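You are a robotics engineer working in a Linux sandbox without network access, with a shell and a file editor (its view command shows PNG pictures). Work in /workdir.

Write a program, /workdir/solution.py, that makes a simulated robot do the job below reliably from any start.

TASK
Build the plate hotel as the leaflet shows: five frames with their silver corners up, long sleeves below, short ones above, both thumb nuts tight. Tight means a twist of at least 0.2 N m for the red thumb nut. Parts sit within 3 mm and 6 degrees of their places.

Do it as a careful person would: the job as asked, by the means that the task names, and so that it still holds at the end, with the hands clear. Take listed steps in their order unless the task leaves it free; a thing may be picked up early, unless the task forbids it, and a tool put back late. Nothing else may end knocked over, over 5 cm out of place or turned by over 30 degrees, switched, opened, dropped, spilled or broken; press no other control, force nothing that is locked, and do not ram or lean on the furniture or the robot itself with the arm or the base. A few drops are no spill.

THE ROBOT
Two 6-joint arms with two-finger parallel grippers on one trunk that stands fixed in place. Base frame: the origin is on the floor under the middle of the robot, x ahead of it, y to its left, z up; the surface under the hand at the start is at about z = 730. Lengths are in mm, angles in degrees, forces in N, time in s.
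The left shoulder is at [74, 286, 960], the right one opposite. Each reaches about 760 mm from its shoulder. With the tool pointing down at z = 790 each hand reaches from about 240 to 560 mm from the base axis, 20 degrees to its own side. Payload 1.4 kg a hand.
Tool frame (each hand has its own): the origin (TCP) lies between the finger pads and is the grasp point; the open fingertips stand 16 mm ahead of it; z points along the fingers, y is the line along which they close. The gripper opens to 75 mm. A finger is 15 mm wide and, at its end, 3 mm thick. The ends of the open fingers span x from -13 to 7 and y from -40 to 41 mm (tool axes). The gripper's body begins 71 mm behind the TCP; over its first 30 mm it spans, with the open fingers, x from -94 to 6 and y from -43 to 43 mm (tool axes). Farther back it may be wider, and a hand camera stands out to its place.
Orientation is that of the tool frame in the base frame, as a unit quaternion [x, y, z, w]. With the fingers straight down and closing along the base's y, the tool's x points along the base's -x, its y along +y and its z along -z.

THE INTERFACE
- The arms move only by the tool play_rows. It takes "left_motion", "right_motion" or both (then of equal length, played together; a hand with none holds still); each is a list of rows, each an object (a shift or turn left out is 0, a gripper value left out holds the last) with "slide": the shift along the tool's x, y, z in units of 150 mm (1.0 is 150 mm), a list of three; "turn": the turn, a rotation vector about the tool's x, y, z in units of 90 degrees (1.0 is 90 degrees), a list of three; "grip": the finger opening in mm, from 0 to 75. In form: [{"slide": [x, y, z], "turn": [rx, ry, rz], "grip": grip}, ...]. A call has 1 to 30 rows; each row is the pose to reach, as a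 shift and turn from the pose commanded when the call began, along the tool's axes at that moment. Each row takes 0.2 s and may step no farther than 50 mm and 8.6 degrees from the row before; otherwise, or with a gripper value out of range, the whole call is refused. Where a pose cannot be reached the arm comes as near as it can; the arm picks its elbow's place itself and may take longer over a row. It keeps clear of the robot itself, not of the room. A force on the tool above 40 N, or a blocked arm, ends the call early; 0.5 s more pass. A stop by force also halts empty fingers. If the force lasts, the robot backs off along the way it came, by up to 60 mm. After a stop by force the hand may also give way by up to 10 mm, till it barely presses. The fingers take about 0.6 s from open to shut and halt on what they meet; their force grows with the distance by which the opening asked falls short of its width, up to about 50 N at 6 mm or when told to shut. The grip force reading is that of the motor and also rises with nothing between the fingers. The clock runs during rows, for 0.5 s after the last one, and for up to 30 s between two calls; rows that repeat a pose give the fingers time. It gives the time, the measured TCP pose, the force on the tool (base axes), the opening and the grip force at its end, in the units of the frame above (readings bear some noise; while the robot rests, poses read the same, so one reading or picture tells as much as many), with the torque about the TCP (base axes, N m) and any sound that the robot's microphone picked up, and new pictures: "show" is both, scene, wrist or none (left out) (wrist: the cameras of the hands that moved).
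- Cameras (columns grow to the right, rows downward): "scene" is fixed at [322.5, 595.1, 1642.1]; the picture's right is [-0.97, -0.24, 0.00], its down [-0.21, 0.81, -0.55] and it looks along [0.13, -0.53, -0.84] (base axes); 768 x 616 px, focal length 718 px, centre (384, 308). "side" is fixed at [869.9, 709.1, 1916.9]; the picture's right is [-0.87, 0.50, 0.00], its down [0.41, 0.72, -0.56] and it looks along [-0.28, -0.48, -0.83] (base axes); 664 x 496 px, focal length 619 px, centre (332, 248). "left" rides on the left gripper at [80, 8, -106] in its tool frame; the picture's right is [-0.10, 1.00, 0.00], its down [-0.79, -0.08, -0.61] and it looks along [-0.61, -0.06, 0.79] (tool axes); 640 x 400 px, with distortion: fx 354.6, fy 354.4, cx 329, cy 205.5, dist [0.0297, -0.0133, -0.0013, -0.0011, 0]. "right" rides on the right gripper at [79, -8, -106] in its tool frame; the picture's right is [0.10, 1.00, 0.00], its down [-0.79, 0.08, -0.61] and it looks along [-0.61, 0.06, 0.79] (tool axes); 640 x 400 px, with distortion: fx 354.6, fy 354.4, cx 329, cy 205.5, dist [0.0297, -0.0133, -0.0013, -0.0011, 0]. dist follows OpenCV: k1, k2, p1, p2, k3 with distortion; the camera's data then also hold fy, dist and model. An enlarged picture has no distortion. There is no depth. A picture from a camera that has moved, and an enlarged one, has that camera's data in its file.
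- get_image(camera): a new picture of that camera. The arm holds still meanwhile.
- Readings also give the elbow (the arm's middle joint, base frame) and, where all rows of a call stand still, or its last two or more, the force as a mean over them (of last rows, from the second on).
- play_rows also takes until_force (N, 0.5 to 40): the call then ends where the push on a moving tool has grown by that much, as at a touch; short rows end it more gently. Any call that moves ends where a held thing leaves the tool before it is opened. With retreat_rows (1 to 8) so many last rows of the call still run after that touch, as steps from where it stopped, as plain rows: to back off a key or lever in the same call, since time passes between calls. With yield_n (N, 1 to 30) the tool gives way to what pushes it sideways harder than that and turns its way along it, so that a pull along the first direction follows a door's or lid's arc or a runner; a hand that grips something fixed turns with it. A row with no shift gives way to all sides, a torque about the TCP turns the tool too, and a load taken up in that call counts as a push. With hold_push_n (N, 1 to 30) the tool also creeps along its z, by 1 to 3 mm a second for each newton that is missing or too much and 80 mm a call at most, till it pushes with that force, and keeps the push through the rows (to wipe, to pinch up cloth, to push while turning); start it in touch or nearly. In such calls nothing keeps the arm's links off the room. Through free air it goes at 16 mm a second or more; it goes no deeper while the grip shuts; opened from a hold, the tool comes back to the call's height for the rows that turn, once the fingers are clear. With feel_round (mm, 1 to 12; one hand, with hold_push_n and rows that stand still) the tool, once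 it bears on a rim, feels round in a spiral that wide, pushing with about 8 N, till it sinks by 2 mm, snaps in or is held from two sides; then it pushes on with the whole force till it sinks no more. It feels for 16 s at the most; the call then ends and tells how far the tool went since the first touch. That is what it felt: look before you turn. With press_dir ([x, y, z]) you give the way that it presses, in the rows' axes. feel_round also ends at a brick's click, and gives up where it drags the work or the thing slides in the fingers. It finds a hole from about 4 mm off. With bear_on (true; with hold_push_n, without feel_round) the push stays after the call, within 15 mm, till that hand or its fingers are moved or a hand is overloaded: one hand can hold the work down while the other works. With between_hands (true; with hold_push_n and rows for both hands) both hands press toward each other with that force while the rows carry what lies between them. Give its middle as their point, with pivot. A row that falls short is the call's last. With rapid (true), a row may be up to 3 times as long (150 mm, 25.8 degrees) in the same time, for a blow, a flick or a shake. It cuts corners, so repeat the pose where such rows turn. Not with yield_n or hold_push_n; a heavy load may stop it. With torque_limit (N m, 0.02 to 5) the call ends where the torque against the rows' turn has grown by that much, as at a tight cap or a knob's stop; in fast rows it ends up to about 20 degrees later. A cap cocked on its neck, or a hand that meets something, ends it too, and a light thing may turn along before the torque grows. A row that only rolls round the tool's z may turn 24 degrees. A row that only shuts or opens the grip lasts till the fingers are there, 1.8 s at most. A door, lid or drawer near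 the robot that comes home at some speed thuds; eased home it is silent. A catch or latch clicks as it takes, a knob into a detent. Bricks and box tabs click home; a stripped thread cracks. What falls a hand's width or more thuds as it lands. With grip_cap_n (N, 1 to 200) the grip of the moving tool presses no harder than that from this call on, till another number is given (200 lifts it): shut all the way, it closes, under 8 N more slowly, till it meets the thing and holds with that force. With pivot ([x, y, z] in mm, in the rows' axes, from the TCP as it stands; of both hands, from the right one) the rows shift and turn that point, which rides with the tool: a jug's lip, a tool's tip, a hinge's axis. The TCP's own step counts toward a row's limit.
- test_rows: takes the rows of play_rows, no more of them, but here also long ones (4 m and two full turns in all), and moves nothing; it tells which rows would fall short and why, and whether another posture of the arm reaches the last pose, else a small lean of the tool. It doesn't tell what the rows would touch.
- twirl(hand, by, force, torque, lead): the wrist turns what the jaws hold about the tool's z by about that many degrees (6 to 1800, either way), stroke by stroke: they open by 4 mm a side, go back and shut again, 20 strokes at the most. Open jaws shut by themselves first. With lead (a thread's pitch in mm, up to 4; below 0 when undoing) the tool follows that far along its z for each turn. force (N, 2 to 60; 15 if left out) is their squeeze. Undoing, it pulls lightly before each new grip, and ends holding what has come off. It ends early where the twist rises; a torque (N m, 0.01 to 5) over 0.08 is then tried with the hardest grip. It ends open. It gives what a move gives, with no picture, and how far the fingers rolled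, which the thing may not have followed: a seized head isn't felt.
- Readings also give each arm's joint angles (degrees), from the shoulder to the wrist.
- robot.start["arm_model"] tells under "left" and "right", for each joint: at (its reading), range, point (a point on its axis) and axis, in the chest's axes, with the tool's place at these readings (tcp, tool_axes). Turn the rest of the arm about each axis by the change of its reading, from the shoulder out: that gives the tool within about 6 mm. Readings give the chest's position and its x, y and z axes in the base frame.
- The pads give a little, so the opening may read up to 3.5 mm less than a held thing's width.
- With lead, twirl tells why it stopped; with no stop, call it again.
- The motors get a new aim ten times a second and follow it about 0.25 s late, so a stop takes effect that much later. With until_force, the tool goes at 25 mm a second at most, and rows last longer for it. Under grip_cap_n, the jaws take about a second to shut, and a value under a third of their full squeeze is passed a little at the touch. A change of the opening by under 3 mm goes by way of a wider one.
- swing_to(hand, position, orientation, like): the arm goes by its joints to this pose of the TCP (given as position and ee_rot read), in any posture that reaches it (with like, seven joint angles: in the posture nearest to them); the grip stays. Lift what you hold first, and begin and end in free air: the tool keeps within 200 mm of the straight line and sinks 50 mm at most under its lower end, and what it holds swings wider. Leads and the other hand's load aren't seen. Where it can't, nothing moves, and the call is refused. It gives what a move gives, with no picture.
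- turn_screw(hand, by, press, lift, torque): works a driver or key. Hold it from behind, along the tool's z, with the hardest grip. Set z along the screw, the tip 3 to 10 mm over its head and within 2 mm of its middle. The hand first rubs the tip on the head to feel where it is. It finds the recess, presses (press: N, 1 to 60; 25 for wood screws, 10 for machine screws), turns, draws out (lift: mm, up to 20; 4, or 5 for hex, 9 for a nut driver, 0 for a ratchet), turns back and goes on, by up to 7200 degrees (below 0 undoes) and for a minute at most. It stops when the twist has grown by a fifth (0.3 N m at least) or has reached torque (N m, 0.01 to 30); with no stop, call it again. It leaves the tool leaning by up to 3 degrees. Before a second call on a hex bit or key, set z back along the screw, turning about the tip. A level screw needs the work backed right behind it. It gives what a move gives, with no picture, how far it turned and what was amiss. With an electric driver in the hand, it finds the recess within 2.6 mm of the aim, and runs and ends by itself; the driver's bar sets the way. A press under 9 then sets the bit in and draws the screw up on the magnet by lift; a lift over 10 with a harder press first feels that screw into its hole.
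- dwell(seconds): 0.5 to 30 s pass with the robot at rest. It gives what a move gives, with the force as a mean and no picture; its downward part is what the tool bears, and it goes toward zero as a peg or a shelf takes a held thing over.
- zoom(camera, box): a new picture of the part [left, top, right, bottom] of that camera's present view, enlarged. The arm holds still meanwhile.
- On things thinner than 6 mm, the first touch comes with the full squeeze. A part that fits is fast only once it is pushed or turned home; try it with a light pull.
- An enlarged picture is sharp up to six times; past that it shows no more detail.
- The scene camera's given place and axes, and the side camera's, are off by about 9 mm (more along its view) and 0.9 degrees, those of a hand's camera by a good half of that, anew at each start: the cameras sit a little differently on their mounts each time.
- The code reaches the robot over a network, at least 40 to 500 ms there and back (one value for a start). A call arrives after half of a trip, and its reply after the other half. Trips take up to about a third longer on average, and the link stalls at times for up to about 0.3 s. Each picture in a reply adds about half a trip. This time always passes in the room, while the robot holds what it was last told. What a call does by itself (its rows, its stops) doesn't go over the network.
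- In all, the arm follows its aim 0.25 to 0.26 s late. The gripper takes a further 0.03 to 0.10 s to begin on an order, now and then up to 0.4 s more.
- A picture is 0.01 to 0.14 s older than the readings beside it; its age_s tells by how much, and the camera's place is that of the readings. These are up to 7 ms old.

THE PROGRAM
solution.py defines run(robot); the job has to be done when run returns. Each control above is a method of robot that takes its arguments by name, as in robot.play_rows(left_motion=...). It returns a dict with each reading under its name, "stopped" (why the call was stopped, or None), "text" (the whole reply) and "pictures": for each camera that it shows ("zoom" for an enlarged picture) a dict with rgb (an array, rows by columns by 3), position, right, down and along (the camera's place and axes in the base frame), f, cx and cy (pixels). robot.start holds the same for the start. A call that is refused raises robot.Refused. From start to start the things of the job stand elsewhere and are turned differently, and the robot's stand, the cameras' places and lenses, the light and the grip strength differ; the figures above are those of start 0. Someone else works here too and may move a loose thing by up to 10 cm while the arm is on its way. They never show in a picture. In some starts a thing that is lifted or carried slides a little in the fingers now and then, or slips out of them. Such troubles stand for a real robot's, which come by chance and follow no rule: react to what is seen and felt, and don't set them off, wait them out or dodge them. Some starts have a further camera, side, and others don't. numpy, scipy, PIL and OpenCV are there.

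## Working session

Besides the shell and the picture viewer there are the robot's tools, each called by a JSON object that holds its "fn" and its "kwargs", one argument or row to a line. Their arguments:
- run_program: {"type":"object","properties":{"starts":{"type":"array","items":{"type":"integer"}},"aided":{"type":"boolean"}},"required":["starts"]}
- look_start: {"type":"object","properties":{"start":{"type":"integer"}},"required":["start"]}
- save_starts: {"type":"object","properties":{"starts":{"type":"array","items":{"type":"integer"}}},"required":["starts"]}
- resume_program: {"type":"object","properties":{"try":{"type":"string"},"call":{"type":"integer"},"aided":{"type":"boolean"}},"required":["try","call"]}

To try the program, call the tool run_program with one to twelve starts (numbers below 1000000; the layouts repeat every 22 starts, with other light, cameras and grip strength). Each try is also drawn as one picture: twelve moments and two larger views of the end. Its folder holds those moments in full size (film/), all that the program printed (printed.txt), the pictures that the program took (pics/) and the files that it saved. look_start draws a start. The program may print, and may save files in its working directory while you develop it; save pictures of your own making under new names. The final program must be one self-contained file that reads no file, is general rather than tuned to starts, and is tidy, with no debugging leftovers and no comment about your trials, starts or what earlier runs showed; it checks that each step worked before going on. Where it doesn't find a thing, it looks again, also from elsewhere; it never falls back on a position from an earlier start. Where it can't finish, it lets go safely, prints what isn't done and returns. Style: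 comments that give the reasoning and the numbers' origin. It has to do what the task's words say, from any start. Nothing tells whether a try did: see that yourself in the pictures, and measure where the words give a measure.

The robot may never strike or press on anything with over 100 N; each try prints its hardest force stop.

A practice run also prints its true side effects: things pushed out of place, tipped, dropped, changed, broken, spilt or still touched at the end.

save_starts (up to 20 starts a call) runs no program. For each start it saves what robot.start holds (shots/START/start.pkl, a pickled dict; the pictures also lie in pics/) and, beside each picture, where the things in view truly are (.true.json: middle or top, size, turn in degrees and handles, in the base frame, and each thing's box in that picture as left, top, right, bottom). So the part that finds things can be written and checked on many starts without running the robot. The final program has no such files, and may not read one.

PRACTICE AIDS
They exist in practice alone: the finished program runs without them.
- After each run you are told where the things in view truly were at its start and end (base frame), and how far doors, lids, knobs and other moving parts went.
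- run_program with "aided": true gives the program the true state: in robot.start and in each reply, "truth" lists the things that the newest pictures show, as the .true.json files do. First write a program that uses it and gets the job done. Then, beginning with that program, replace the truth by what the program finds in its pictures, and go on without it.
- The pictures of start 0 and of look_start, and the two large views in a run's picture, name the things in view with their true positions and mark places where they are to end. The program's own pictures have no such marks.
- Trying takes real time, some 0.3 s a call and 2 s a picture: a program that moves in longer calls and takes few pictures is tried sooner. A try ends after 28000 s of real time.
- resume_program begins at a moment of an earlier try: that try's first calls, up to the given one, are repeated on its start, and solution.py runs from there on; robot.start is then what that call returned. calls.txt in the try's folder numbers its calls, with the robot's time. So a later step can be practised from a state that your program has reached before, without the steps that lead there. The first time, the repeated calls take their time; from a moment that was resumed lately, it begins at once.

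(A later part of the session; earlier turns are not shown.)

```bash
cd /workdir; cat all.sh; wc -l dev/m*.py dev/dbg.py
```

```text
#!/bin/bash
cd /workdir; ./mk.sh m1 m2 m3 m5 m6 m4 m7 dbg
   133 dev/m1.py
    84 dev/m2.py
    63 dev/m2x.py
   566 dev/m3.py
   199 dev/m4.py
   194 dev/m5.py
    25 dev/m5a.py
   489 dev/m6.py
   533 dev/m7.py
    14 dev/mont.py
    87 dev/dbg.py
  2387 total
```

```bash
cd /workdir/dev; cat m1.py m2.py
```

```text
from contextlib import contextmanager
from functools import lru_cache
from itertools import product

import cv2
import numpy as np
from scipy.spatial.transform import Rotation

DEG = np.pi / 180
UP = np.array([0., 0., 1.])
TABLE = 730.


# ---------------------------------------------------------------- poses

def rot(v):
    return cv2.Rodrigues(np.asarray(v, float))[0]


def about(axis, angle):
    """Rotation matrices about a coordinate axis, for any array of angles."""
    c, s = np.cos(angle), np.sin(angle)
    R = np.zeros(np.shape(angle) + (3, 3))
    i, j = (axis + 1) % 3, (axis + 2) % 3
    R[..., axis, axis] = 1
    R[..., i, i] = R[..., j, j] = c
    R[..., j, i], R[..., i, j] = s, -s
    return R


def pose(p=(0, 0, 0), R=np.eye(3)):
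    p = np.asarray(p, float)
    T = np.zeros(np.broadcast_shapes(p.shape[:-1], R.shape[:-2]) + (4, 4))
    T[..., :3, :3], T[..., :3, 3], T[..., 3, 3] = R, p, 1
    return T


def flat(x, y, yaw=0., z=TABLE):
    return pose([x, y, z], about(2, yaw))


def inv(T):
    R = np.swapaxes(T[..., :3, :3], -1, -2)
    return pose(-(R @ T[..., :3, 3:])[..., 0], R)


def apply(T, X):
    return np.asarray(X, float) @ T[:3, :3].T + T[:3, 3]


def twist(x):
    return pose(x[:3], rot(x[3:]))


def untwist(T):
    return np.r_[T[:3, 3], Rotation.from_matrix(T[:3, :3]).as_rotvec()]


def shifted(T, d):
    return pose(d) @ T


def yaw_of(T):
    return np.arctan2(T[1, 0], T[0, 0])


def wrap(a, period=2 * np.pi):
    return (a + period / 2) % period - period / 2


def norm(v):
    return np.linalg.norm(v, axis=-1)


def blend(A, B, n):
    """n poses on the straight way from A (left out) to B."""
    d = untwist(inv(A) @ B)
    return np.array([A @ twist(d * k / n) for k in range(1, n + 1)])


def tool(p, azimuth, tilt, roll=0.):
    """Tool pose at p that points `tilt` off straight down, toward `azimuth`."""
    return pose(p, about(2, azimuth) @ about(1, -tilt) @ np.diag([-1., 1, -1]) @ about(2, roll))


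# ---------------------------------------------------------------- arms

# Link lengths as robot.start["arm_model"] gives them.  The joints are counted alike on both
# arms here, from the posture with the upper arm upright and forearm and hand level.
SIGN = {'left': 1, 'right': -1}
SHOULDER, UPPER, FOREARM, WRIST, HAND = 20., 264., np.array([245.1, 0, 60.1]), 74., np.array([44., 0, 166.4])
LINK_TO_TOOL = np.array([[0, 0, 1], [0, 1, 0], [-1, 0, 0.]])
LOW, HIGH = np.array([-140, -88, -88, -88, -88, -118]) * DEG, np.array([140, 118, 85, 88, 88, 118]) * DEG


def root(side):
    return np.array([60., 300. * SIGN[side], 960.])


def chain(side, q):
    """Tool pose, and the place and axis of each joint, for any array of joint angles."""
    R0 = about(2, q[..., 0])
    R1 = R0 @ about(1, q[..., 1])
    R2 = R1 @ about(1, q[..., 2])
    R3 = R2 @ about(1, q[..., 3])
    R = R3 @ about(2, -q[..., 4]) @ about(0, q[..., 5]) @ LINK_TO_TOOL
    shoulder = root(side) + SHOULDER * R0[..., 0]
    elbow = shoulder + UPPER * R1[..., 2]
    knuckle = elbow + R2 @ FOREARM
    wrist = knuckle + WRIST * R3[..., 0]
    places = np.stack([0 * wrist + root(side), shoulder, elbow, knuckle, wrist, wrist], -2)
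    axes = np.stack([R0[..., 2], R0[..., 1], R0[..., 1], R0[..., 1], -R3[..., 2], R[..., 2]], -2)
    return pose(wrist + R @ HAND, R), places, axes


def fk(side, q):
    return chain(side, q)[0]


def ik(side, T):
    """Joint angles for any array of tool poses, and the room (mm) left at full stretch."""
    w = T[..., :3, 3] - T[..., :3, :3] @ HAND - root(side)
    q0 = np.arctan2(w[..., 1], w[..., 0])
    M = about(2, -q0) @ T[..., :3, :3] @ LINK_TO_TOOL.T
    pitch = np.arctan2(-M[..., 2, 0], M[..., 0, 0])
    r = np.hypot(w[..., 0], w[..., 1]) - SHOULDER - WRIST * np.cos(pitch)
    z = w[..., 2] + WRIST * np.sin(pitch)
    d, fore = np.hypot(r, z), norm(FOREARM)
    q1 = np.arctan2(r, z) - np.arccos(np.clip((d * d + UPPER ** 2 - fore ** 2) / (2 * d * UPPER), -1, 1))
    q2 = np.arccos(np.clip((d * d - UPPER ** 2 - fore ** 2) / (2 * UPPER * fore), -1, 1))
    q2 = q2 - np.arctan2(FOREARM[0], FOREARM[2])
    q = [q0, q1, q2, pitch - q1 - q2, -np.arcsin(np.clip(M[..., 1, 0], -1, 1)), np.arctan2(-M[..., 1, 2], M[..., 1, 1])]
    return np.stack(q, -1), UPPER + fore - d


# The joints act like springs behind dry friction.  A load bends each by torque / STIFFNESS (N m per rad);
# it rests short of its command by FRICTION, and by what the share GEAR_LOSS of its torque would bend it.
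STIFFNESS = np.array([80., 80., 80., 10., 10., 10.])
FRICTION, GEAR_LOSS = np.repeat([.27, .57], 3) * DEG, np.repeat([.155, .06], 3)
# The link trails its motor by the play LASH.  Sticking and slipping make a short step err by JUDDER.
LASH, JUDDER = np.array([[.16, .03, .03, .03, .04, .04], [.15, .22, .45, .2, .15, .15]]) * DEG


# A load is a force (N, in the room's axes) on a point of the tool.
NO_LOAD, GRAVITY = (np.zeros(3), np.zeros(3)), -9.81 * UP


class Arm:
    """One arm's readings and command.  Knowing the command lets each joint be led past its friction."""

    def __init__(self, side, reply):
        self.side, self.load = side, NO_LOAD
        self.read(reply)
        self.command, self.astray = self.q, True
        self.way, self.moved = np.zeros(6), np.zeros(6, bool)
        self.play, self.passed = np.zeros(6), self.q

    def read(self, reply):
        side = self.side
        self.read_pose = pose(reply[side + '_position'], Rotation.from_quat(reply[side + '_ee_rot']).as_matrix())
        self.q, self.opening = ik(side, self.read_pose)[0], reply[side + '_opening']

    def pass_to(self, q):
        """Keep track of how far each joint's play is taken up, from -1 to 1, as it goes on to q without turning back."""
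        self.play, self.passed = np.clip(self.play + (q - self.passed) / LASH.max(), -1, 1), q

    def torques(self, q, own=True):
        """The torque on each joint (N m), from the load and from rough masses of the links."""
        T, places, axes = chain(self.side, q)
        forces = [(self.load[0], apply(T, self.load[1]), 6)]
        if own:
            forces += [(m * GRAVITY, places[i:i + 2].mean(0), i + 1) for i, m in ((1, 1.2), (2, 1.), (3, .45), (4, .4))]
            forces += [(.65 * GRAVITY, apply(T, [-40, 0, -85]), 6)]
        return sum((np.cross(p - places, F) * axes).sum(1) * (np.arange(6) < n) for F, p, n in forces) / 1000

    def lead(self, q):
        """The command, less q, at which no joint is pulled either way."""
        return -self.torques(q, own=False) / STIFFNESS

    def friction(self, q):
        return FRICTION + GEAR_LOSS * abs(self.torques(q)) / STIFFNESS

    def lag(self):
        return self.command - self.q - self.lead(self.q)

    def strain(self):
        """How much farther than by friction the joints that have just moved stay behind."""
        return (self.lag() - self.way * self.friction(self.q)) * self.moved

    def commands(self, path):
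        """Commands that take the links along a path; a joint that needn't move keeps its own."""
        at, own, out = self.q - LASH * self.play, self.q + self.lag(), []
        self.moved = np.zeros(6, bool)
        for q in path:
            way = np.sign(q - at)
            go = abs(q - at) > np.where(way == self.way, .03, .2) * DEG
            self.pass_to(np.where(go & self.moved & (way != self.way), at + LASH * self.way, self.passed))
            self.way, at, self.moved = np.where(go, way, self.way), np.where(go, q, at), self.moved | go
            out.append(self.lead(q) + np.where(self.moved, at + self.way * (self.friction(q) + LASH), own))
        return out


def rows_for(side, start, commands, grip):
    first = inv(fk(side, start))
    rows = [untwist(first @ fk(side, c)) for c in commands]
    return [dict(slide=(d[:3] / 150).tolist(), turn=(d[3:] / (90 * DEG)).tolist(), **grip) for d in rows]


def subdivided(tracks, starts):
    """Add commands to tracks of equal length till no row steps farther than allowed."""
    out = {side: [starts[side]] for side in tracks}
    for step in zip(*tracks.values()):
        gaps = [untwist(inv(fk(side, out[side][-1])) @ fk(side, c)) for side, c in zip(tracks, step)]
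        n = int(max(max(norm(d[:3]) / 47, norm(d[3:]) / (8.2 * DEG)) for d in gaps)) + 1
        for side, c in zip(tracks, step):
            out[side] += list(np.linspace(out[side][-1], c, n + 1)[1:])
    return {side: track[1:] for side, track in out.items()}
```

```bash
cd /workdir/dev; cat m3.py
```

```text
# ---------------------------------------------------------------- shapes

def corners(x0, x1, y0, y1, z0, z1):
    return np.array([(x, y, z) for x in (x0, x1) for y in (y0, y1) for z in (z0, z1)], float)


def prism(radius, z0, z1, x=0.):
    a = np.arange(12) * np.pi / 6
    return np.array([(x + radius * np.cos(b), radius * np.sin(b), z) for b in a for z in (z0, z1)])


def box_distance(X, box):
    return norm(np.maximum(np.maximum(box[..., 0] - X, X - box[..., 1]), 0))


def crossing(eye, X, boxes):
    """Where each ray from the eye through a point enters each box, as a share of the way; inf if it misses."""
    t = (boxes - eye[:, None]) / (X - eye + 1e-9)[:, None, :, None]
    enters, leaves = t.min(3).max(2), t.max(3).min(2)
    return np.where((enters < leaves) & (leaves > 0), enters, np.inf)


def contour(X, A, B, eye):
    """Which edge points, between faces of normals A and B, lie on the outline seen from the eye.

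    Gives them with their tangents, turned so that the outside is to the same hand for all."""
    ray = X - eye
    a, b = (A * ray).sum(1), (B * ray).sum(1)
    along = np.cross(A, B) * np.sign(a)[:, None]
    top = (A[:, 2] > .9) & (a < 0) | (B[:, 2] > .9) & (b < 0)
    return a * b < 0, along, top


def flanks(eye, x, radius, heights):
    """Outline of the side of an upright cylinder at (x, 0)."""
    spread = np.arccos(min(1., radius / np.hypot(eye[0] - x, eye[1])))
    sides = np.repeat([-1, 1], len(heights))
    a = np.arctan2(eye[1], eye[0] - x) + sides * spread
    X = np.c_[x + radius * np.cos(a), radius * np.sin(a), np.tile(heights, 2)]
    return X, -sides[:, None] * UP, sides != 0


class Slab:
    """A part made of boxes.  The `trim` boxes are of steel: they hide outline but have none."""

    def __init__(self, colour, boxes, trim, margin):
        self.colour, self.height = colour, boxes[0][5]
        self.boxes = np.sort(np.reshape(boxes + trim, (-1, 3, 2)), 2).astype(float)
        self.bounds = np.stack([self.boxes[..., 0].min(0), self.boxes[..., 1].max(0)], -1)
        self.hulls = [corners(*b) for b in boxes + trim]
        self.trim = np.arange(len(self.boxes)) >= len(boxes)
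        edges = []
        for box in self.boxes[~self.trim]:
            for k in np.flatnonzero(np.ptp(box, axis=1) >= 15):
                i, j = (k + 1) % 3, (k + 2) % 3
                for t in np.linspace(box[k, 0] + margin, box[k, 1] - margin, int(np.ptp(box[k]) / 4)):
                    for a, b in np.ndindex(2, 2):
                        e = np.zeros((3, 3))
                        e[0, [k, i, j]], e[1, i], e[2, j] = (t, box[i, a], box[j, b]), 2 * a - 1, 2 * b - 1
                        edges.append(e)
        self.edges = np.transpose(edges, (1, 0, 2))
        self.skin = self.edges[0][::7]
        self.marks = self.skin[::len(self.skin) // 8]

    def distance(self, X):
        return box_distance(X[..., None, :], self.boxes).min(-1)

    def outline(self, eye):
        seen, along, top = contour(*self.edges, eye)
        X, along, top = self.edges[0][seen], along[seen], top[seen]
        out = np.cross(along, X - eye)
        out /= norm(out)[:, None]
        beside, beyond, within = (np.isfinite(crossing(eye, X + k * out, self.boxes)) for k in (.3, 2, -1.5))
        free = ~(beside | beyond | within & self.trim).any(1)
        return X[free], along[free], top[free]


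class Barrel:
    """A turned part that stands on its origin, as tiers of (radius, foot, top), the widest first."""

    def __init__(self, colour, *tiers):
        self.colour, self.tiers, (self.radius, _, self.height) = colour, tiers, tiers[0]
        self.hulls = [prism(*tier) for tier in tiers]
        self.bounds = np.array([[-self.radius, self.radius]] * 2 + [[0, self.height]])
        self.boxes, self.skin = self.bounds[None] * [[.9], [.9], [1]], np.concatenate(self.hulls)[::3]
        self.marks = self.skin[::len(self.skin) // 8]

    def distance(self, X):
        return np.hypot(np.maximum(norm(X[..., :2]) - self.radius, 0), box_distance(X[..., 2:], self.bounds[2:]))

    def outline(self, eye):
        ring, pieces = about(2, np.arange(36) * 10 * DEG)[:, :, 0], []
        for tier in self.tiers:
            radius, foot, top = tier
            X = np.r_[ring * radius + foot * UP, ring * radius + top * UP]
            seen, *rim = contour(X, np.r_[ring, ring], np.repeat([-UP, UP], 36, 0), eye)
            sides = flanks(eye, 0, radius, np.arange(foot + 2, top - 1, 2.))
            piece = [np.r_[a[seen], b] for a, b in zip([X] + rim, sides)]
            for other in set(self.tiers) - {tier}:
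                ray = piece[0] - eye
                nearest = -(ray[:, :2] @ eye[:2]) / (ray[:, :2] ** 2).sum(1)
                t = np.clip(nearest, *np.sort((np.array(other[1:])[:, None] - eye[2]) / ray[:, 2], 0))
                piece = [a[norm(eye[:2] + t[:, None] * ray[:, :2]) > other[0] + .3] for a in piece]
            pieces.append(piece)
        return [np.concatenate(a) for a in zip(*pieces)]


class Rod:
    """The bare length of one of the base's rods."""

    def __init__(self, x, foot):
        self.x, self.heights = x, np.arange(ROD_TOP - 3, foot + 1, -1.)

    def outline(self, eye):
        return flanks(eye, self.x, ROD_RADIUS, self.heights)


class Fingers:
    """The fingers at an opening: their outline in the hand's own camera, in the tool frame."""
    colour = 'dark'
    # Straight stretches of one finger's outline, y counted from its pad.
    LINES = np.array([[(5.1, 3.3, 13), (5.1, 6.8, -6.3)], [(5.1, 8.9, -13.8), (5.4, 22.2, -46.2)],
                      [(-49.7, 2.1, -32.2), (-13, -.12, 9)], [(-4.3, -.2, 15.7), (1.4, .2, 17)],
                      [(4.2, 1.2, 17.3), (4.5, 1.7, 17.3)]])

    def __init__(self, opening):
        self.opening = opening

    def outline(self, eye):
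        X = np.concatenate([np.linspace(a, b, n) for (a, b), n in zip(self.LINES, (10, 16, 16, 4, 2))])
        along = np.repeat(self.LINES[:, 1] - self.LINES[:, 0], (10, 16, 16, 4, 2), 0)
        X, along = X + [0, self.opening / 2, 0], along / norm(along)[:, None]
        return np.r_[X, X * [1, -1, 1]], np.r_[along, along * [-1, 1, -1]], np.ones(2 * len(X), bool)


def hand_hulls(side, opening):
    """Convex pieces of a hand in its tool frame: fingers, body, wrist, camera stalk, camera."""
    levels = [corners(-9, 6, 0, 3, 17, 17), corners(-31, 6, 0, 7.7, -10, -10),
              corners(-68, 6, 1, 25, -52, -52), corners(-88, 6, 1, 25, -71, -71)]
    finger = [np.r_[a[::2], b[::2]] + [0, opening / 2, 0] for a, b in zip(levels, levels[1:])]
    y = 9 * SIGN[side]
    return finger + [h * [1, -1, 1] for h in finger] + [
        corners(-6, 6, -45, 45, -71, -55), corners(-94, 6, -45, 45, -101, -71), prism(36, -200, -101, -44),
        corners(-10, 85, y - 7, y + 7, -129, -115), corners(75, 108, y - 15, y + 15, -139, -105)]


# Sizes of the kit in mm, as measured in close pictures.  The rods and a frame's holes are SPAN
# to either side of the middle.  The white peg plate is fixed to the table and no part of the job.
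SPAN, ROD_RADIUS, ROD_TOP = 84., 4., 214.
BOTH = (-1, 1)
SILVER_CORNERS = [b for s in BOTH for u in BOTH for b in ((54 * s, 68 * s, 44 * u, 47 * u, 12, 18),
                                                          (65 * s, 68 * s, 33 * u, 47 * u, 12, 18))]
SHAPES = {
    'base': Slab('dark', [(-102, 102, -52, 52, 0, 14)],
                 [(s * SPAN - 4, s * SPAN + 4, -4, 4, 14, ROD_TOP) for s in BOTH], 8),
    'frame': Slab('dark', [b for s in BOTH for b in ((-68, 68, 31 * s, 47 * s, 6, 12), (52 * s, 68 * s, -47, 47, 6, 12),
                                                     (68 * s, 99 * s, -15.5, 15.5, 0, 12))], SILVER_CORNERS, 3.5),
    'plate': Slab('white', [(-99, 99, -44, 44, 5.8, 6)],
                  [(x - 3, x + 3, 23 * s, 29 * s, 6, 16) for x in (-81, -27, 27, 81) for s in BOTH], 8),
    'long': Barrel('blue', (9., 0., 40.)), 'short': Barrel('yellow', (9., 0., 24.)),
    'nut': Barrel('red', (13.6, 5., 16.), (8.25, 0., 5.))}
# The robot's own trunk, a table-like plate behind the work.
TRUNK = np.array([[-100., 175.], [-430., 430.], [810., 895.]])


# ---------------------------------------------------------------- pictures

# Mixes of red, green and blue in which a part of the named colour is darker than all around it.
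MIXES = {'dark': (1 / 3, 1 / 3, 1 / 3), 'white': (-.6, -.6, -.6), 'blue': (1, 0, -.55), 'yellow': (-.32, -.32, 1),
         'red': (-.55, 1, 0), 'steel': np.eye(3)}


def sample(image, uv):
    """The image at any array of pixel places."""
    shape = uv.shape[:-1]
    rows = np.resize(uv.astype(np.float32), (int(np.prod(shape)) // 1024 + 1, 1024, 2))
    values = cv2.remap(image, rows, None, cv2.INTER_LINEAR, borderMode=cv2.BORDER_REPLICATE)
    return values.reshape((-1,) + image.shape[2:])[:int(np.prod(shape))].reshape(shape + image.shape[2:])


class View:
    def __init__(self, camera, picture):
        self.camera, self.rgb, self.dist = camera, picture['rgb'], picture.get('dist')
        self.f = np.array([picture['f'], picture.get('fy', picture['f'])])
        self.c = np.array([picture['cx'], picture['cy']]) - .5
        self.size = np.array(self.rgb.shape[1::-1])
        axes = np.array([picture['right'], picture['down'], picture['along']]).T
        self.given = pose(picture['position'], Rotation.from_matrix(axes).as_matrix())
        self.mixes = {}

    def mix(self, colour):
        if colour not in self.mixes:
            self.mixes[colour] = cv2.GaussianBlur(np.float32(self.rgb) @ np.float32(MIXES[colour]), (0, 0), .7)
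        return self.mixes[colour]

    def patches(self, colour):
        """Where the picture has a colour; its median counts as white."""
        if (colour,) not in self.mixes:
            rgb = self.mix('steel') + 10
            r, g, b = np.log(rgb / np.median(rgb[::4, ::4], (0, 1))).transpose(2, 0, 1)
            self.mixes[colour,] = np.uint8({'blue': (b - r > .35) & (b - g > .17), 'red': (r - g > .35) & (g - b < .3),
                                            'yellow': (g - b > .27) & (r - g < .7 * (g - b)) & (r - g > .03)}[colour])
        return self.mixes[colour,]

    def bend(self, u):
        if self.dist is None:
            return u
        k1, k2, p1, p2, _ = self.dist
        x, y = u[..., 0], u[..., 1]
        r = np.minimum(x * x + y * y, 2)
        g = 1 + k1 * r + k2 * r * r
        return np.stack([x * g + 2 * p1 * x * y + p2 * (r + 2 * x * x),
                         y * g + p1 * (r + 2 * y * y) + 2 * p2 * x * y], -1)

    def px(self, X):
        """Pixels of points in the camera's frame."""
        return self.bend(X[..., :2] / np.maximum(X[..., 2:], 5)) * self.f + self.c

    def ray(self, uv):
        u = (np.asarray(uv, float) - self.c) / self.f
        return np.append(2 * u - self.bend(u), 1)

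    def inside(self, uv, border=4):
        return ((uv > border) & (uv < self.size - border)).all(-1)

    def grain(self, T):
        """How many pixels an edge of a part at T is unsure by: half a pixel of blur, 0.08 mm of shape."""
        return .5 + .08 * self.f[0] / norm(T[:3, 3])

    def depths(self, hulls):
        """Rough depth picture of convex pieces given in the camera's frame, each grown by two pixels."""
        depth = np.full(self.rgb.shape[:2], np.inf, np.float32)
        for hull in sorted((h for h in hulls if h[:, 2].max() > 20), key=lambda h: -h[:, 2].mean()):
            # What reaches behind the camera is cut off just before it.
            a, b = hull[hull[:, 2] > 20, None], hull[hull[:, 2] <= 20]
            hull = np.r_[a[:, 0], (a + (b - a) * (a[..., 2:] - 20) / (a - b)[..., 2:]).reshape(-1, 3)]
            outline = cv2.convexHull(np.clip(self.px(hull), -3e4, 3e4).round().astype(np.int32))
            cv2.fillConvexPoly(depth, outline, float(hull[:, 2].min()))
        return cv2.erode(depth, np.ones((5, 5), np.uint8))


class Trace:
    """The visible outline of a shape at pose T in the camera's frame, and how it moves with T."""

    def __init__(self, view, shape, T, hidden):
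        X, along, top = shape.outline(inv(T)[:3, 3])
        Y = apply(T, X)
        uv = view.px(Y)
        keep = view.inside(uv) & (Y[:, 2] > 20)
        keep[keep] = ~hidden(Y[keep])
        self.share, self.X, self.uv, self.top = keep.sum() / max(1, len(keep)), X[keep], uv[keep], top[keep]
        d = view.px(apply(T, self.X + .2 * along[keep])) - self.uv
        self.normal = d[:, ::-1] * [1, -1] / (norm(d)[:, None] + 1e-9)
        steps = np.diag([.1] * 3 + [1e-3] * 3)
        self.flow = np.stack([(view.px(apply(T @ twist(e), self.X)) - self.uv) / e.sum() for e in steps], -1)
        self.J = np.einsum('nk,nkj->nj', self.normal, self.flow)


def rough_fit(view, shape, trace, S):
    """Grid search along the three ways in which the outline is least sure; S is the pose's covariance."""
    L = np.linalg.cholesky(S)
    pick = np.linspace(0, len(trace.X) - 1, min(len(trace.X), 90)).astype(int)
    flow = trace.flow[pick] @ L
    power, modes = np.linalg.eigh(np.einsum('nki,nkj->ij', flow, flow) / len(pick))
    sigma, modes = np.sqrt(power[-3:]), modes[:, -3:]
    if sigma[-1] < 1.5:
        return np.zeros(6), 4.
    step = max(2., sigma[-1] / 6)
    axes = [np.arange(-n, n + 1) * step / s for s, n in zip(sigma, 3.2 * sigma // step)]
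    grid = np.stack(np.meshgrid(*axes), -1).reshape(-1, 3)
    grid = grid[norm(grid) < 3.3]
    image = view.mix(shape.colour)
    image = np.log(image + 30) if shape.colour == 'dark' else image / 60
    slope = np.dstack(np.gradient(cv2.GaussianBlur(image, (0, 0), .8 * step))[::-1]) * step
    found = sample(slope, trace.uv[pick] + np.einsum('nkj,gj->gnk', flow @ modes, grid))
    score = np.clip((found * trace.normal[pick]).sum(-1), -.1, .2).mean(1) - .001 * norm(grid) ** 2
    return L @ modes @ grid[score.argmax()], 2.5 * step


def edge_offsets(view, shape, trace, reach, shaded):
    """How far outward of each outline point the picture's edge lies, and its strength."""
    s = np.arange(-reach - 1, reach + 1.01, .5)
    level = sample(view.mix(shape.colour), trace.uv[:, None] + s[:, None] * trace.normal[:, None])
    merit = slope = level[:, 2:] - level[:, :-2]
    if shape.colour == 'dark':
        # Where a part meets the table its shadow smears the edge outward; the relative slope is truer.
        slope = np.where(shaded[:, None], slope * 80 / (10 + level[:, 1:-1]), slope)
        merit = slope / (30 + level[:, :-2])
    i = (merit * np.exp(-.5 * (s[1:-1] / (reach + 1)) ** 2))[:, 1:-1].argmax(1) + 1
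    row = np.arange(len(i))
    for _ in range(2):
        i = np.clip(i + (slope[row, i + 1] > slope[row, i]) - (slope[row, i - 1] > slope[row, i]), 1, len(s) - 4)
    a, b, c = slope[row, i - 1], slope[row, i], slope[row, i + 1]
    return s[1:-1][i] + .5 * np.clip(.5 * (a - c) / np.minimum(a - 2 * b + c, -1e-3), -1, 1), b


class Fit:
    """A shape fitted to a picture's edges, from pose T with covariance S.

    It holds the pose found, the information H and pull g that the edges alone give about it,
    the share of the outline that is in sight, how much of that met an edge (sharp), and that with allowances (good)."""

    def __init__(self, view, shape, T, S, hidden, resting):
        trace = Trace(view, shape, T, hidden)
        self.sharp, self.good, self.share = 0., 0., trace.share
        if len(trace.X) < 12:
            return
        jump, reach = rough_fit(view, shape, trace, S)
        self.T, bloom, grain = T @ twist(jump), 0., view.grain(T)
        # The last unknown is by how many pixels blur and glare shift all edges outward.
        prior = np.diag([0.] * 6 + [1 / .3 ** 2])
        prior[:6, :6] = np.linalg.inv(S)
        for reach in np.geomspace(reach, 2.5 * grain + 1, 5):
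            trace = Trace(view, shape, self.T, hidden)
            if len(trace.X) < 12:
                return
            shaded = ~trace.top & resting
            offset, strength = edge_offsets(view, shape, trace, reach, shaded)
            J, step = np.c_[trace.J, np.ones(len(offset))], np.zeros(7)
            trust = (strength > 4) * np.where(shaded, .15, 1) / grain ** 2
            away = np.r_[untwist(inv(T) @ self.T), bloom]
            for width in (.4, .25, .18):
                miss = offset - bloom - J @ step
                w = trust / (1 + (miss / (reach * width)) ** 2)
                H = J.T @ (w[:, None] * J)
                step = np.linalg.solve(H + prior, J.T @ (w * (offset - bloom)) - prior @ away)
            miss = offset - bloom - J @ step
            self.T, bloom = self.T @ twist(step[:6]), bloom + step[6]
        # Neighbouring edge points err alike, so four count as one.
        self.H = (H[:6, :6] - np.outer(H[6, :6], H[6, :6]) / (H[6, 6] + prior[6, 6])) / 4
        self.g = J[:, :6].T @ (w * miss) / 4
        met = (strength > 4) & (abs(miss) < 1.6 * grain)
        self.met, self.trace = met, trace  # DEV
        if met.sum() >= 12:
            # Before black, a part may show no sharp edge.  A black one is then given the benefit of the doubt,
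            # a coloured one if its colour ends about there.
            image = view.patches(shape.colour) if isinstance(shape, Barrel) else view.mix(shape.colour)
            inner, outer = (sample(image, trace.uv + k * (1.5 + 2 * grain) * trace.normal) for k in BOTH)
            mute = inner > outer if isinstance(shape, Barrel) else (shape.colour == 'dark') & (
                np.maximum(inner, outer) < .65 * np.median(inner[met]) + .35 * np.median(outer[met]))
            self.sharp, self.good = met.mean(), met.sum() / (len(met) - .75 * (mute & ~met).sum())


class RodFit:
    """The like for a rod.  Steel may be lighter or darker than what lies behind it, so the rod is
    found as the straight line along which short pieces show two sharp edges, its width apart."""

    def __init__(self, view, shape, T, S, hidden, resting):
        trace = Trace(view, shape, T, hidden)
        self.good, self.share, self.T = 0., trace.share, T
        if len(trace.X) < 12:
            return
        side = np.sign(trace.normal @ trace.normal[0])
        J, z = trace.J * side[:, None], trace.X[:, 2]
        reach = 3.5 * np.sqrt(np.einsum('ni,ij,nj->n', J, S, J).max()) + 2
        s = np.arange(-reach, reach, .25)
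        level = sample(view.mix('steel'), trace.uv[:, None] + s[:, None] * (trace.normal * side[:, None])[:, None])
        slope, piece = np.gradient(level, .25, axis=1), (ROD_TOP - 3 - z) // 8
        pieces = [[(piece == k) & (side == u) for u in BOTH] for k in np.unique(piece)]
        pieces = [p for p in pieces if min(map(np.sum, p)) >= 4]
        if not pieces:
            return
        edges = np.sqrt([[norm(slope[m].mean(0)) for m in p] for p in pieces])
        rows = np.array([J[a | b].mean(0) for a, b in pieces])
        # The line may slant only as far as the rod's lean is in doubt.
        slant = 3 * np.sqrt((rows[-1] - rows[0]) @ S @ (rows[-1] - rows[0])) + .01
        t = np.array([z[a | b].mean() for a, b in pieces])
        t = (t - t.mean()) / max(np.ptp(t), 1)
        lines = s[:, None, None] + np.linspace(-slant, slant, 21)[:, None] * t
        met = np.array([[np.interp(lines[..., k], s, e, 0, 0) for e in pair] for k, pair in enumerate(edges)])
        score = np.minimum(met, 5).mean((0, 1)) + .2 * met.mean((0, 1)) - .4 * (s[:, None] / reach) ** 2
        i, j = np.unravel_index(score.argmax(), score.shape)
        rival = score[abs(s - s[i]) > 3 * view.grain(T) + 1].max(initial=0)
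        self.good = (met[..., i, j].min(1) > 1.5).mean() * (score[i, j] > 1.12 * rival)
        w = 1 / view.grain(T) ** 2 * min(1, 4 / len(rows))
        self.H, self.g = w * rows.T @ rows, w * rows.T @ lines[i, j]
        trace.uv = trace.uv + np.interp(-z, -np.array([z[a | b].mean() for a, b in pieces]), lines[i, j])[:, None] * trace.normal * side[:, None]; self.trace, self.met, self.rod = trace, np.ones(len(z), bool), (score[i, j], rival, lines[i, j])  # DEV


# ---------------------------------------------------------------- what is where

class Part:
    """A thing on the table.  Its pose is `rest` with the filter's twist, relative to its holder:
    a hand's side, the base that it is stacked on, or None for the room."""

    def __init__(self, kind):
        self.kind, self.shape, self.votes = kind, SHAPES.get(kind), 1
        self.rest, self.holder = np.eye(4), None


def adjoint(T):
    """Turns a twist in the frame T into one in the outer frame."""
    R = T[:3, :3]
    return np.block([[R, np.cross(T[:3, 3], R.T).T], [0 * R, R]])


# No fit is trusted beyond FLOOR.  STRAY is what the arm model misses at a joint, SAG how far a link bends per N m.
FLOOR = np.array([.12] * 3 + [.06 * DEG] * 3)
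STRAY = np.array([.08, .08, .1, .12, .12, .12]) * DEG
SAG = np.array([0, 0, .5]) * DEG


class Belief:
    """One Kalman filter over the errors of arms and cameras and the poses of all parts."""

    def __init__(self, arms):
        self.arms, self.parts, self.slots = arms, [], {}
        self.x, self.P = np.zeros(0), np.zeros((0, 0))
        self.mounts, self.faded = {}, {}
        # The cameras' errors are those that the robot's description names.
        for camera in ('scene', 'side'):
            self.renew(camera, [7, 7, 15] + [.7 * DEG] * 3)
        for side in SIGN:
            self.renew(side, [3.5, 3.5, 7] + [.5 * DEG] * 3)
            self.renew((side, 'zero'), [1.5 * DEG] * 6)
            self.renew((side, 'sag'), [.15 * DEG, .25 * DEG, .4 * DEG])
            self.renew((side, 'lash'), [.04 * DEG] * 6)
            self.renew((side, 'stray'), STRAY)

    def renew(self, key, sigma):
        """Start a block of the state afresh, at zero with these standard deviations."""
        if key not in self.slots:
            self.slots[key] = np.arange(len(sigma)) + len(self.x)
            self.x, self.P = np.pad(self.x, (0, len(sigma))), np.pad(self.P, (0, len(sigma)))
        i = self.slots[key]
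        self.x[i], self.P[i], self.P[:, i] = 0, 0, 0
        self.P[i, i] = np.square(sigma)

    def doubt(self, part, across, up=0., yaw=0., tilt=0.):
        """Covariance in the part's own axes of a pose that is unsure by so many mm and degrees."""
        R = np.kron(np.eye(2), self.where(part)[:3, :3])
        return R.T @ np.diag(np.square([across, across, up, tilt * DEG, tilt * DEG, yaw * DEG])) @ R

    def loosen(self, part, *doubt):
        self.P[np.ix_(self.slots[part], self.slots[part])] += self.doubt(part, *doubt)

    def put(self, part, T, doubt, holder=None):
        part.rest, part.holder = inv(self.where(holder)) @ T, holder
        self.renew(part, np.zeros(6))
        self.loosen(part, *doubt)
        if part not in self.parts:
            self.parts.append(part)

    def forget(self, part):
        self.parts = [p for p in self.parts if p is not part]

    def loose(self, *kinds):
        return [p for p in self.parts if p.holder is None and p.kind in kinds]

    def fade(self, side):
        """Let what the arm model misses fade as the posture changes."""
        q, i = self.arms[side].q, self.slots[side, 'stray']
        keep = np.exp(-norm(q - self.faded.get(side, q)) / (30 * DEG))
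        self.faded[side] = q
        self.x[i] *= keep
        self.P[i] *= keep
        self.P[:, i] *= keep
        self.P[i, i] += (1 - keep ** 2) * STRAY ** 2

    def slack(self, side, q):
        """True joint angles less the read ones, apart from the play."""
        zero, sag, stray = (self.x[self.slots[side, k]] for k in ('zero', 'sag', 'stray'))
        return zero + stray + np.r_[0, SAG + sag, 0, 0] * self.arms[side].torques(q)

    def joints(self, side):
        arm = self.arms[side]
        return arm.q + self.slack(side, arm.q) + (self.x[self.slots[side, 'lash']] - LASH) * arm.play

    def where(self, thing):
        """True pose of a part, of a hand (given by its side) or of the camera that took a view."""
        if thing is None:
            return np.eye(4)
        if thing in SIGN:
            return fk(thing, self.joints(thing))
        if isinstance(thing, View):
            given = self.where(thing.camera) @ self.mounts[thing.camera] if thing.camera in SIGN else thing.given
            return given @ twist(self.x[self.slots[thing.camera]])
        own = twist(self.x[self.slots[thing]]) if thing in self.slots else np.eye(4)
        return self.where(thing.holder) @ thing.rest @ own

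    def sway(self, thing):
        """How that pose moves with the state, as twists in the room."""
        J = np.zeros((6, len(self.x)))
        if thing in SIGN:
            arm = self.arms[thing]
            places, axes = chain(thing, self.joints(thing))[1:]
            screws = np.c_[np.cross(places, axes), axes].T
            J[:, self.slots[thing, 'zero']] = J[:, self.slots[thing, 'stray']] = screws
            J[:, self.slots[thing, 'lash']] = screws * arm.play
            J[:, self.slots[thing, 'sag']] = (screws * arm.torques(arm.q))[:, 1:4]
        elif isinstance(thing, View):
            J = self.sway(thing.camera if thing.camera in SIGN else None)
            J[:, self.slots[thing.camera]] = adjoint(self.where(thing))
        elif thing is not None:
            J = self.sway(thing.holder)
            if thing in self.slots:
                J[:, self.slots[thing]] = adjoint(self.where(thing))
        return J

    def relation(self, view, part):
        """A part's pose in a view's camera, and how it moves with the state."""
        T = self.where(part)
        return inv(self.where(view)) @ T, adjoint(inv(T)) @ (self.sway(part) - self.sway(view))

    def depths(self, view, parts):
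        """Depth picture of these parts and of the robot."""
        hulls = [apply(T, h) for p in parts for T in [self.where(p)] for h in p.shape.hulls]
        hulls.append(corners(*TRUNK.ravel()))
        for side, arm in self.arms.items():
            T, joints, axes = chain(side, self.joints(side))
            hulls += [apply(T, h) for h in hand_hulls(side, arm.opening)[:8 if side == view.camera else None]]
            if side != view.camera:
                joints[5] -= 70 * axes[4]
                hulls += [np.concatenate([p + corners(*[-36, 36] * 3) for p in joints[i:i + 2]]) for i in range(1, 5)]
        back = inv(self.where(view))
        return view.depths([apply(back, h) for h in hulls])

    def cover(self, view, but):
        """Gives a test of which points in the camera's frame are hidden by the robot or by other parts."""
        depth, eye = self.depths(view, []), self.where(view)
        others = [(inv(self.where(p)) @ eye, p.shape.boxes + [[-.7, .7], [-.7, .7], [0, 0]]) for p in self.parts if p is not but]

        def hidden(Y):
            out = depth[tuple(view.px(Y).round().astype(int).T[::-1])] < Y[:, 2]
            for T, boxes in others:
                out |= crossing(T[:3, 3], apply(T, Y), boxes).min(1) < 1 - 2 / Y[:, 2]
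            return out
        return hidden

    def measure(self, view, part, shape, hidden, least, search=None):
        """Fit a shape at a part's pose; a good fit updates the state.  Gives the fit.

        `search` is the pose's covariance to search with, where that isn't the filter's."""
        for side in {view.camera, part.holder} & set(SIGN):
            self.fade(side)
        T, J = self.relation(view, part)
        floor = (FLOOR * (6 if part.kind == 'plate' else 1)) ** 2
        S = (J @ self.P @ J.T if search is None else search) + np.diag(floor)
        fit = (RodFit if isinstance(shape, Rod) else Fit)(view, shape, T, S, hidden, part.holder not in SIGN)
        fit.taken = fit.good >= least
        FITS.append((part, fit))  # DEV
        if fit.taken:
            damp = np.linalg.inv(np.eye(6) + fit.H * floor)
            H, g, prior = damp @ fit.H, damp @ fit.g, self.x
            for _ in range(2):
                T, J = self.relation(view, part)
                gain = self.P @ J.T @ np.linalg.inv(np.eye(6) + H @ J @ self.P @ J.T)
                self.x = prior + gain @ (g - H @ (untwist(inv(fit.T) @ T) - J @ (self.x - prior)))
            self.P = self.P - gain @ (H @ J @ self.P)
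            self.P = (self.P + self.P.T) / 2
        return fit

    def see(self, view, part, least=.6, search=None):
        return self.measure(view, part, part.shape, self.cover(view, part), least, search)

    def see_rod(self, view, base, end, foot):
        """Measure the rod at one end of the base, as far as it stands bare above `foot`."""
        return self.measure(view, base, Rod(end * SPAN, foot), self.cover(view, base), .5)

    def see_fingers(self, view):
        """The fingers' shape is known, so their outline tells where the camera sits on the hand."""
        fingers = Part('fingers')
        fingers.holder = view.camera
        return self.measure(view, fingers, Fingers(self.arms[view.camera].opening), lambda Y: Y[:, 2] < 0, .6)
```

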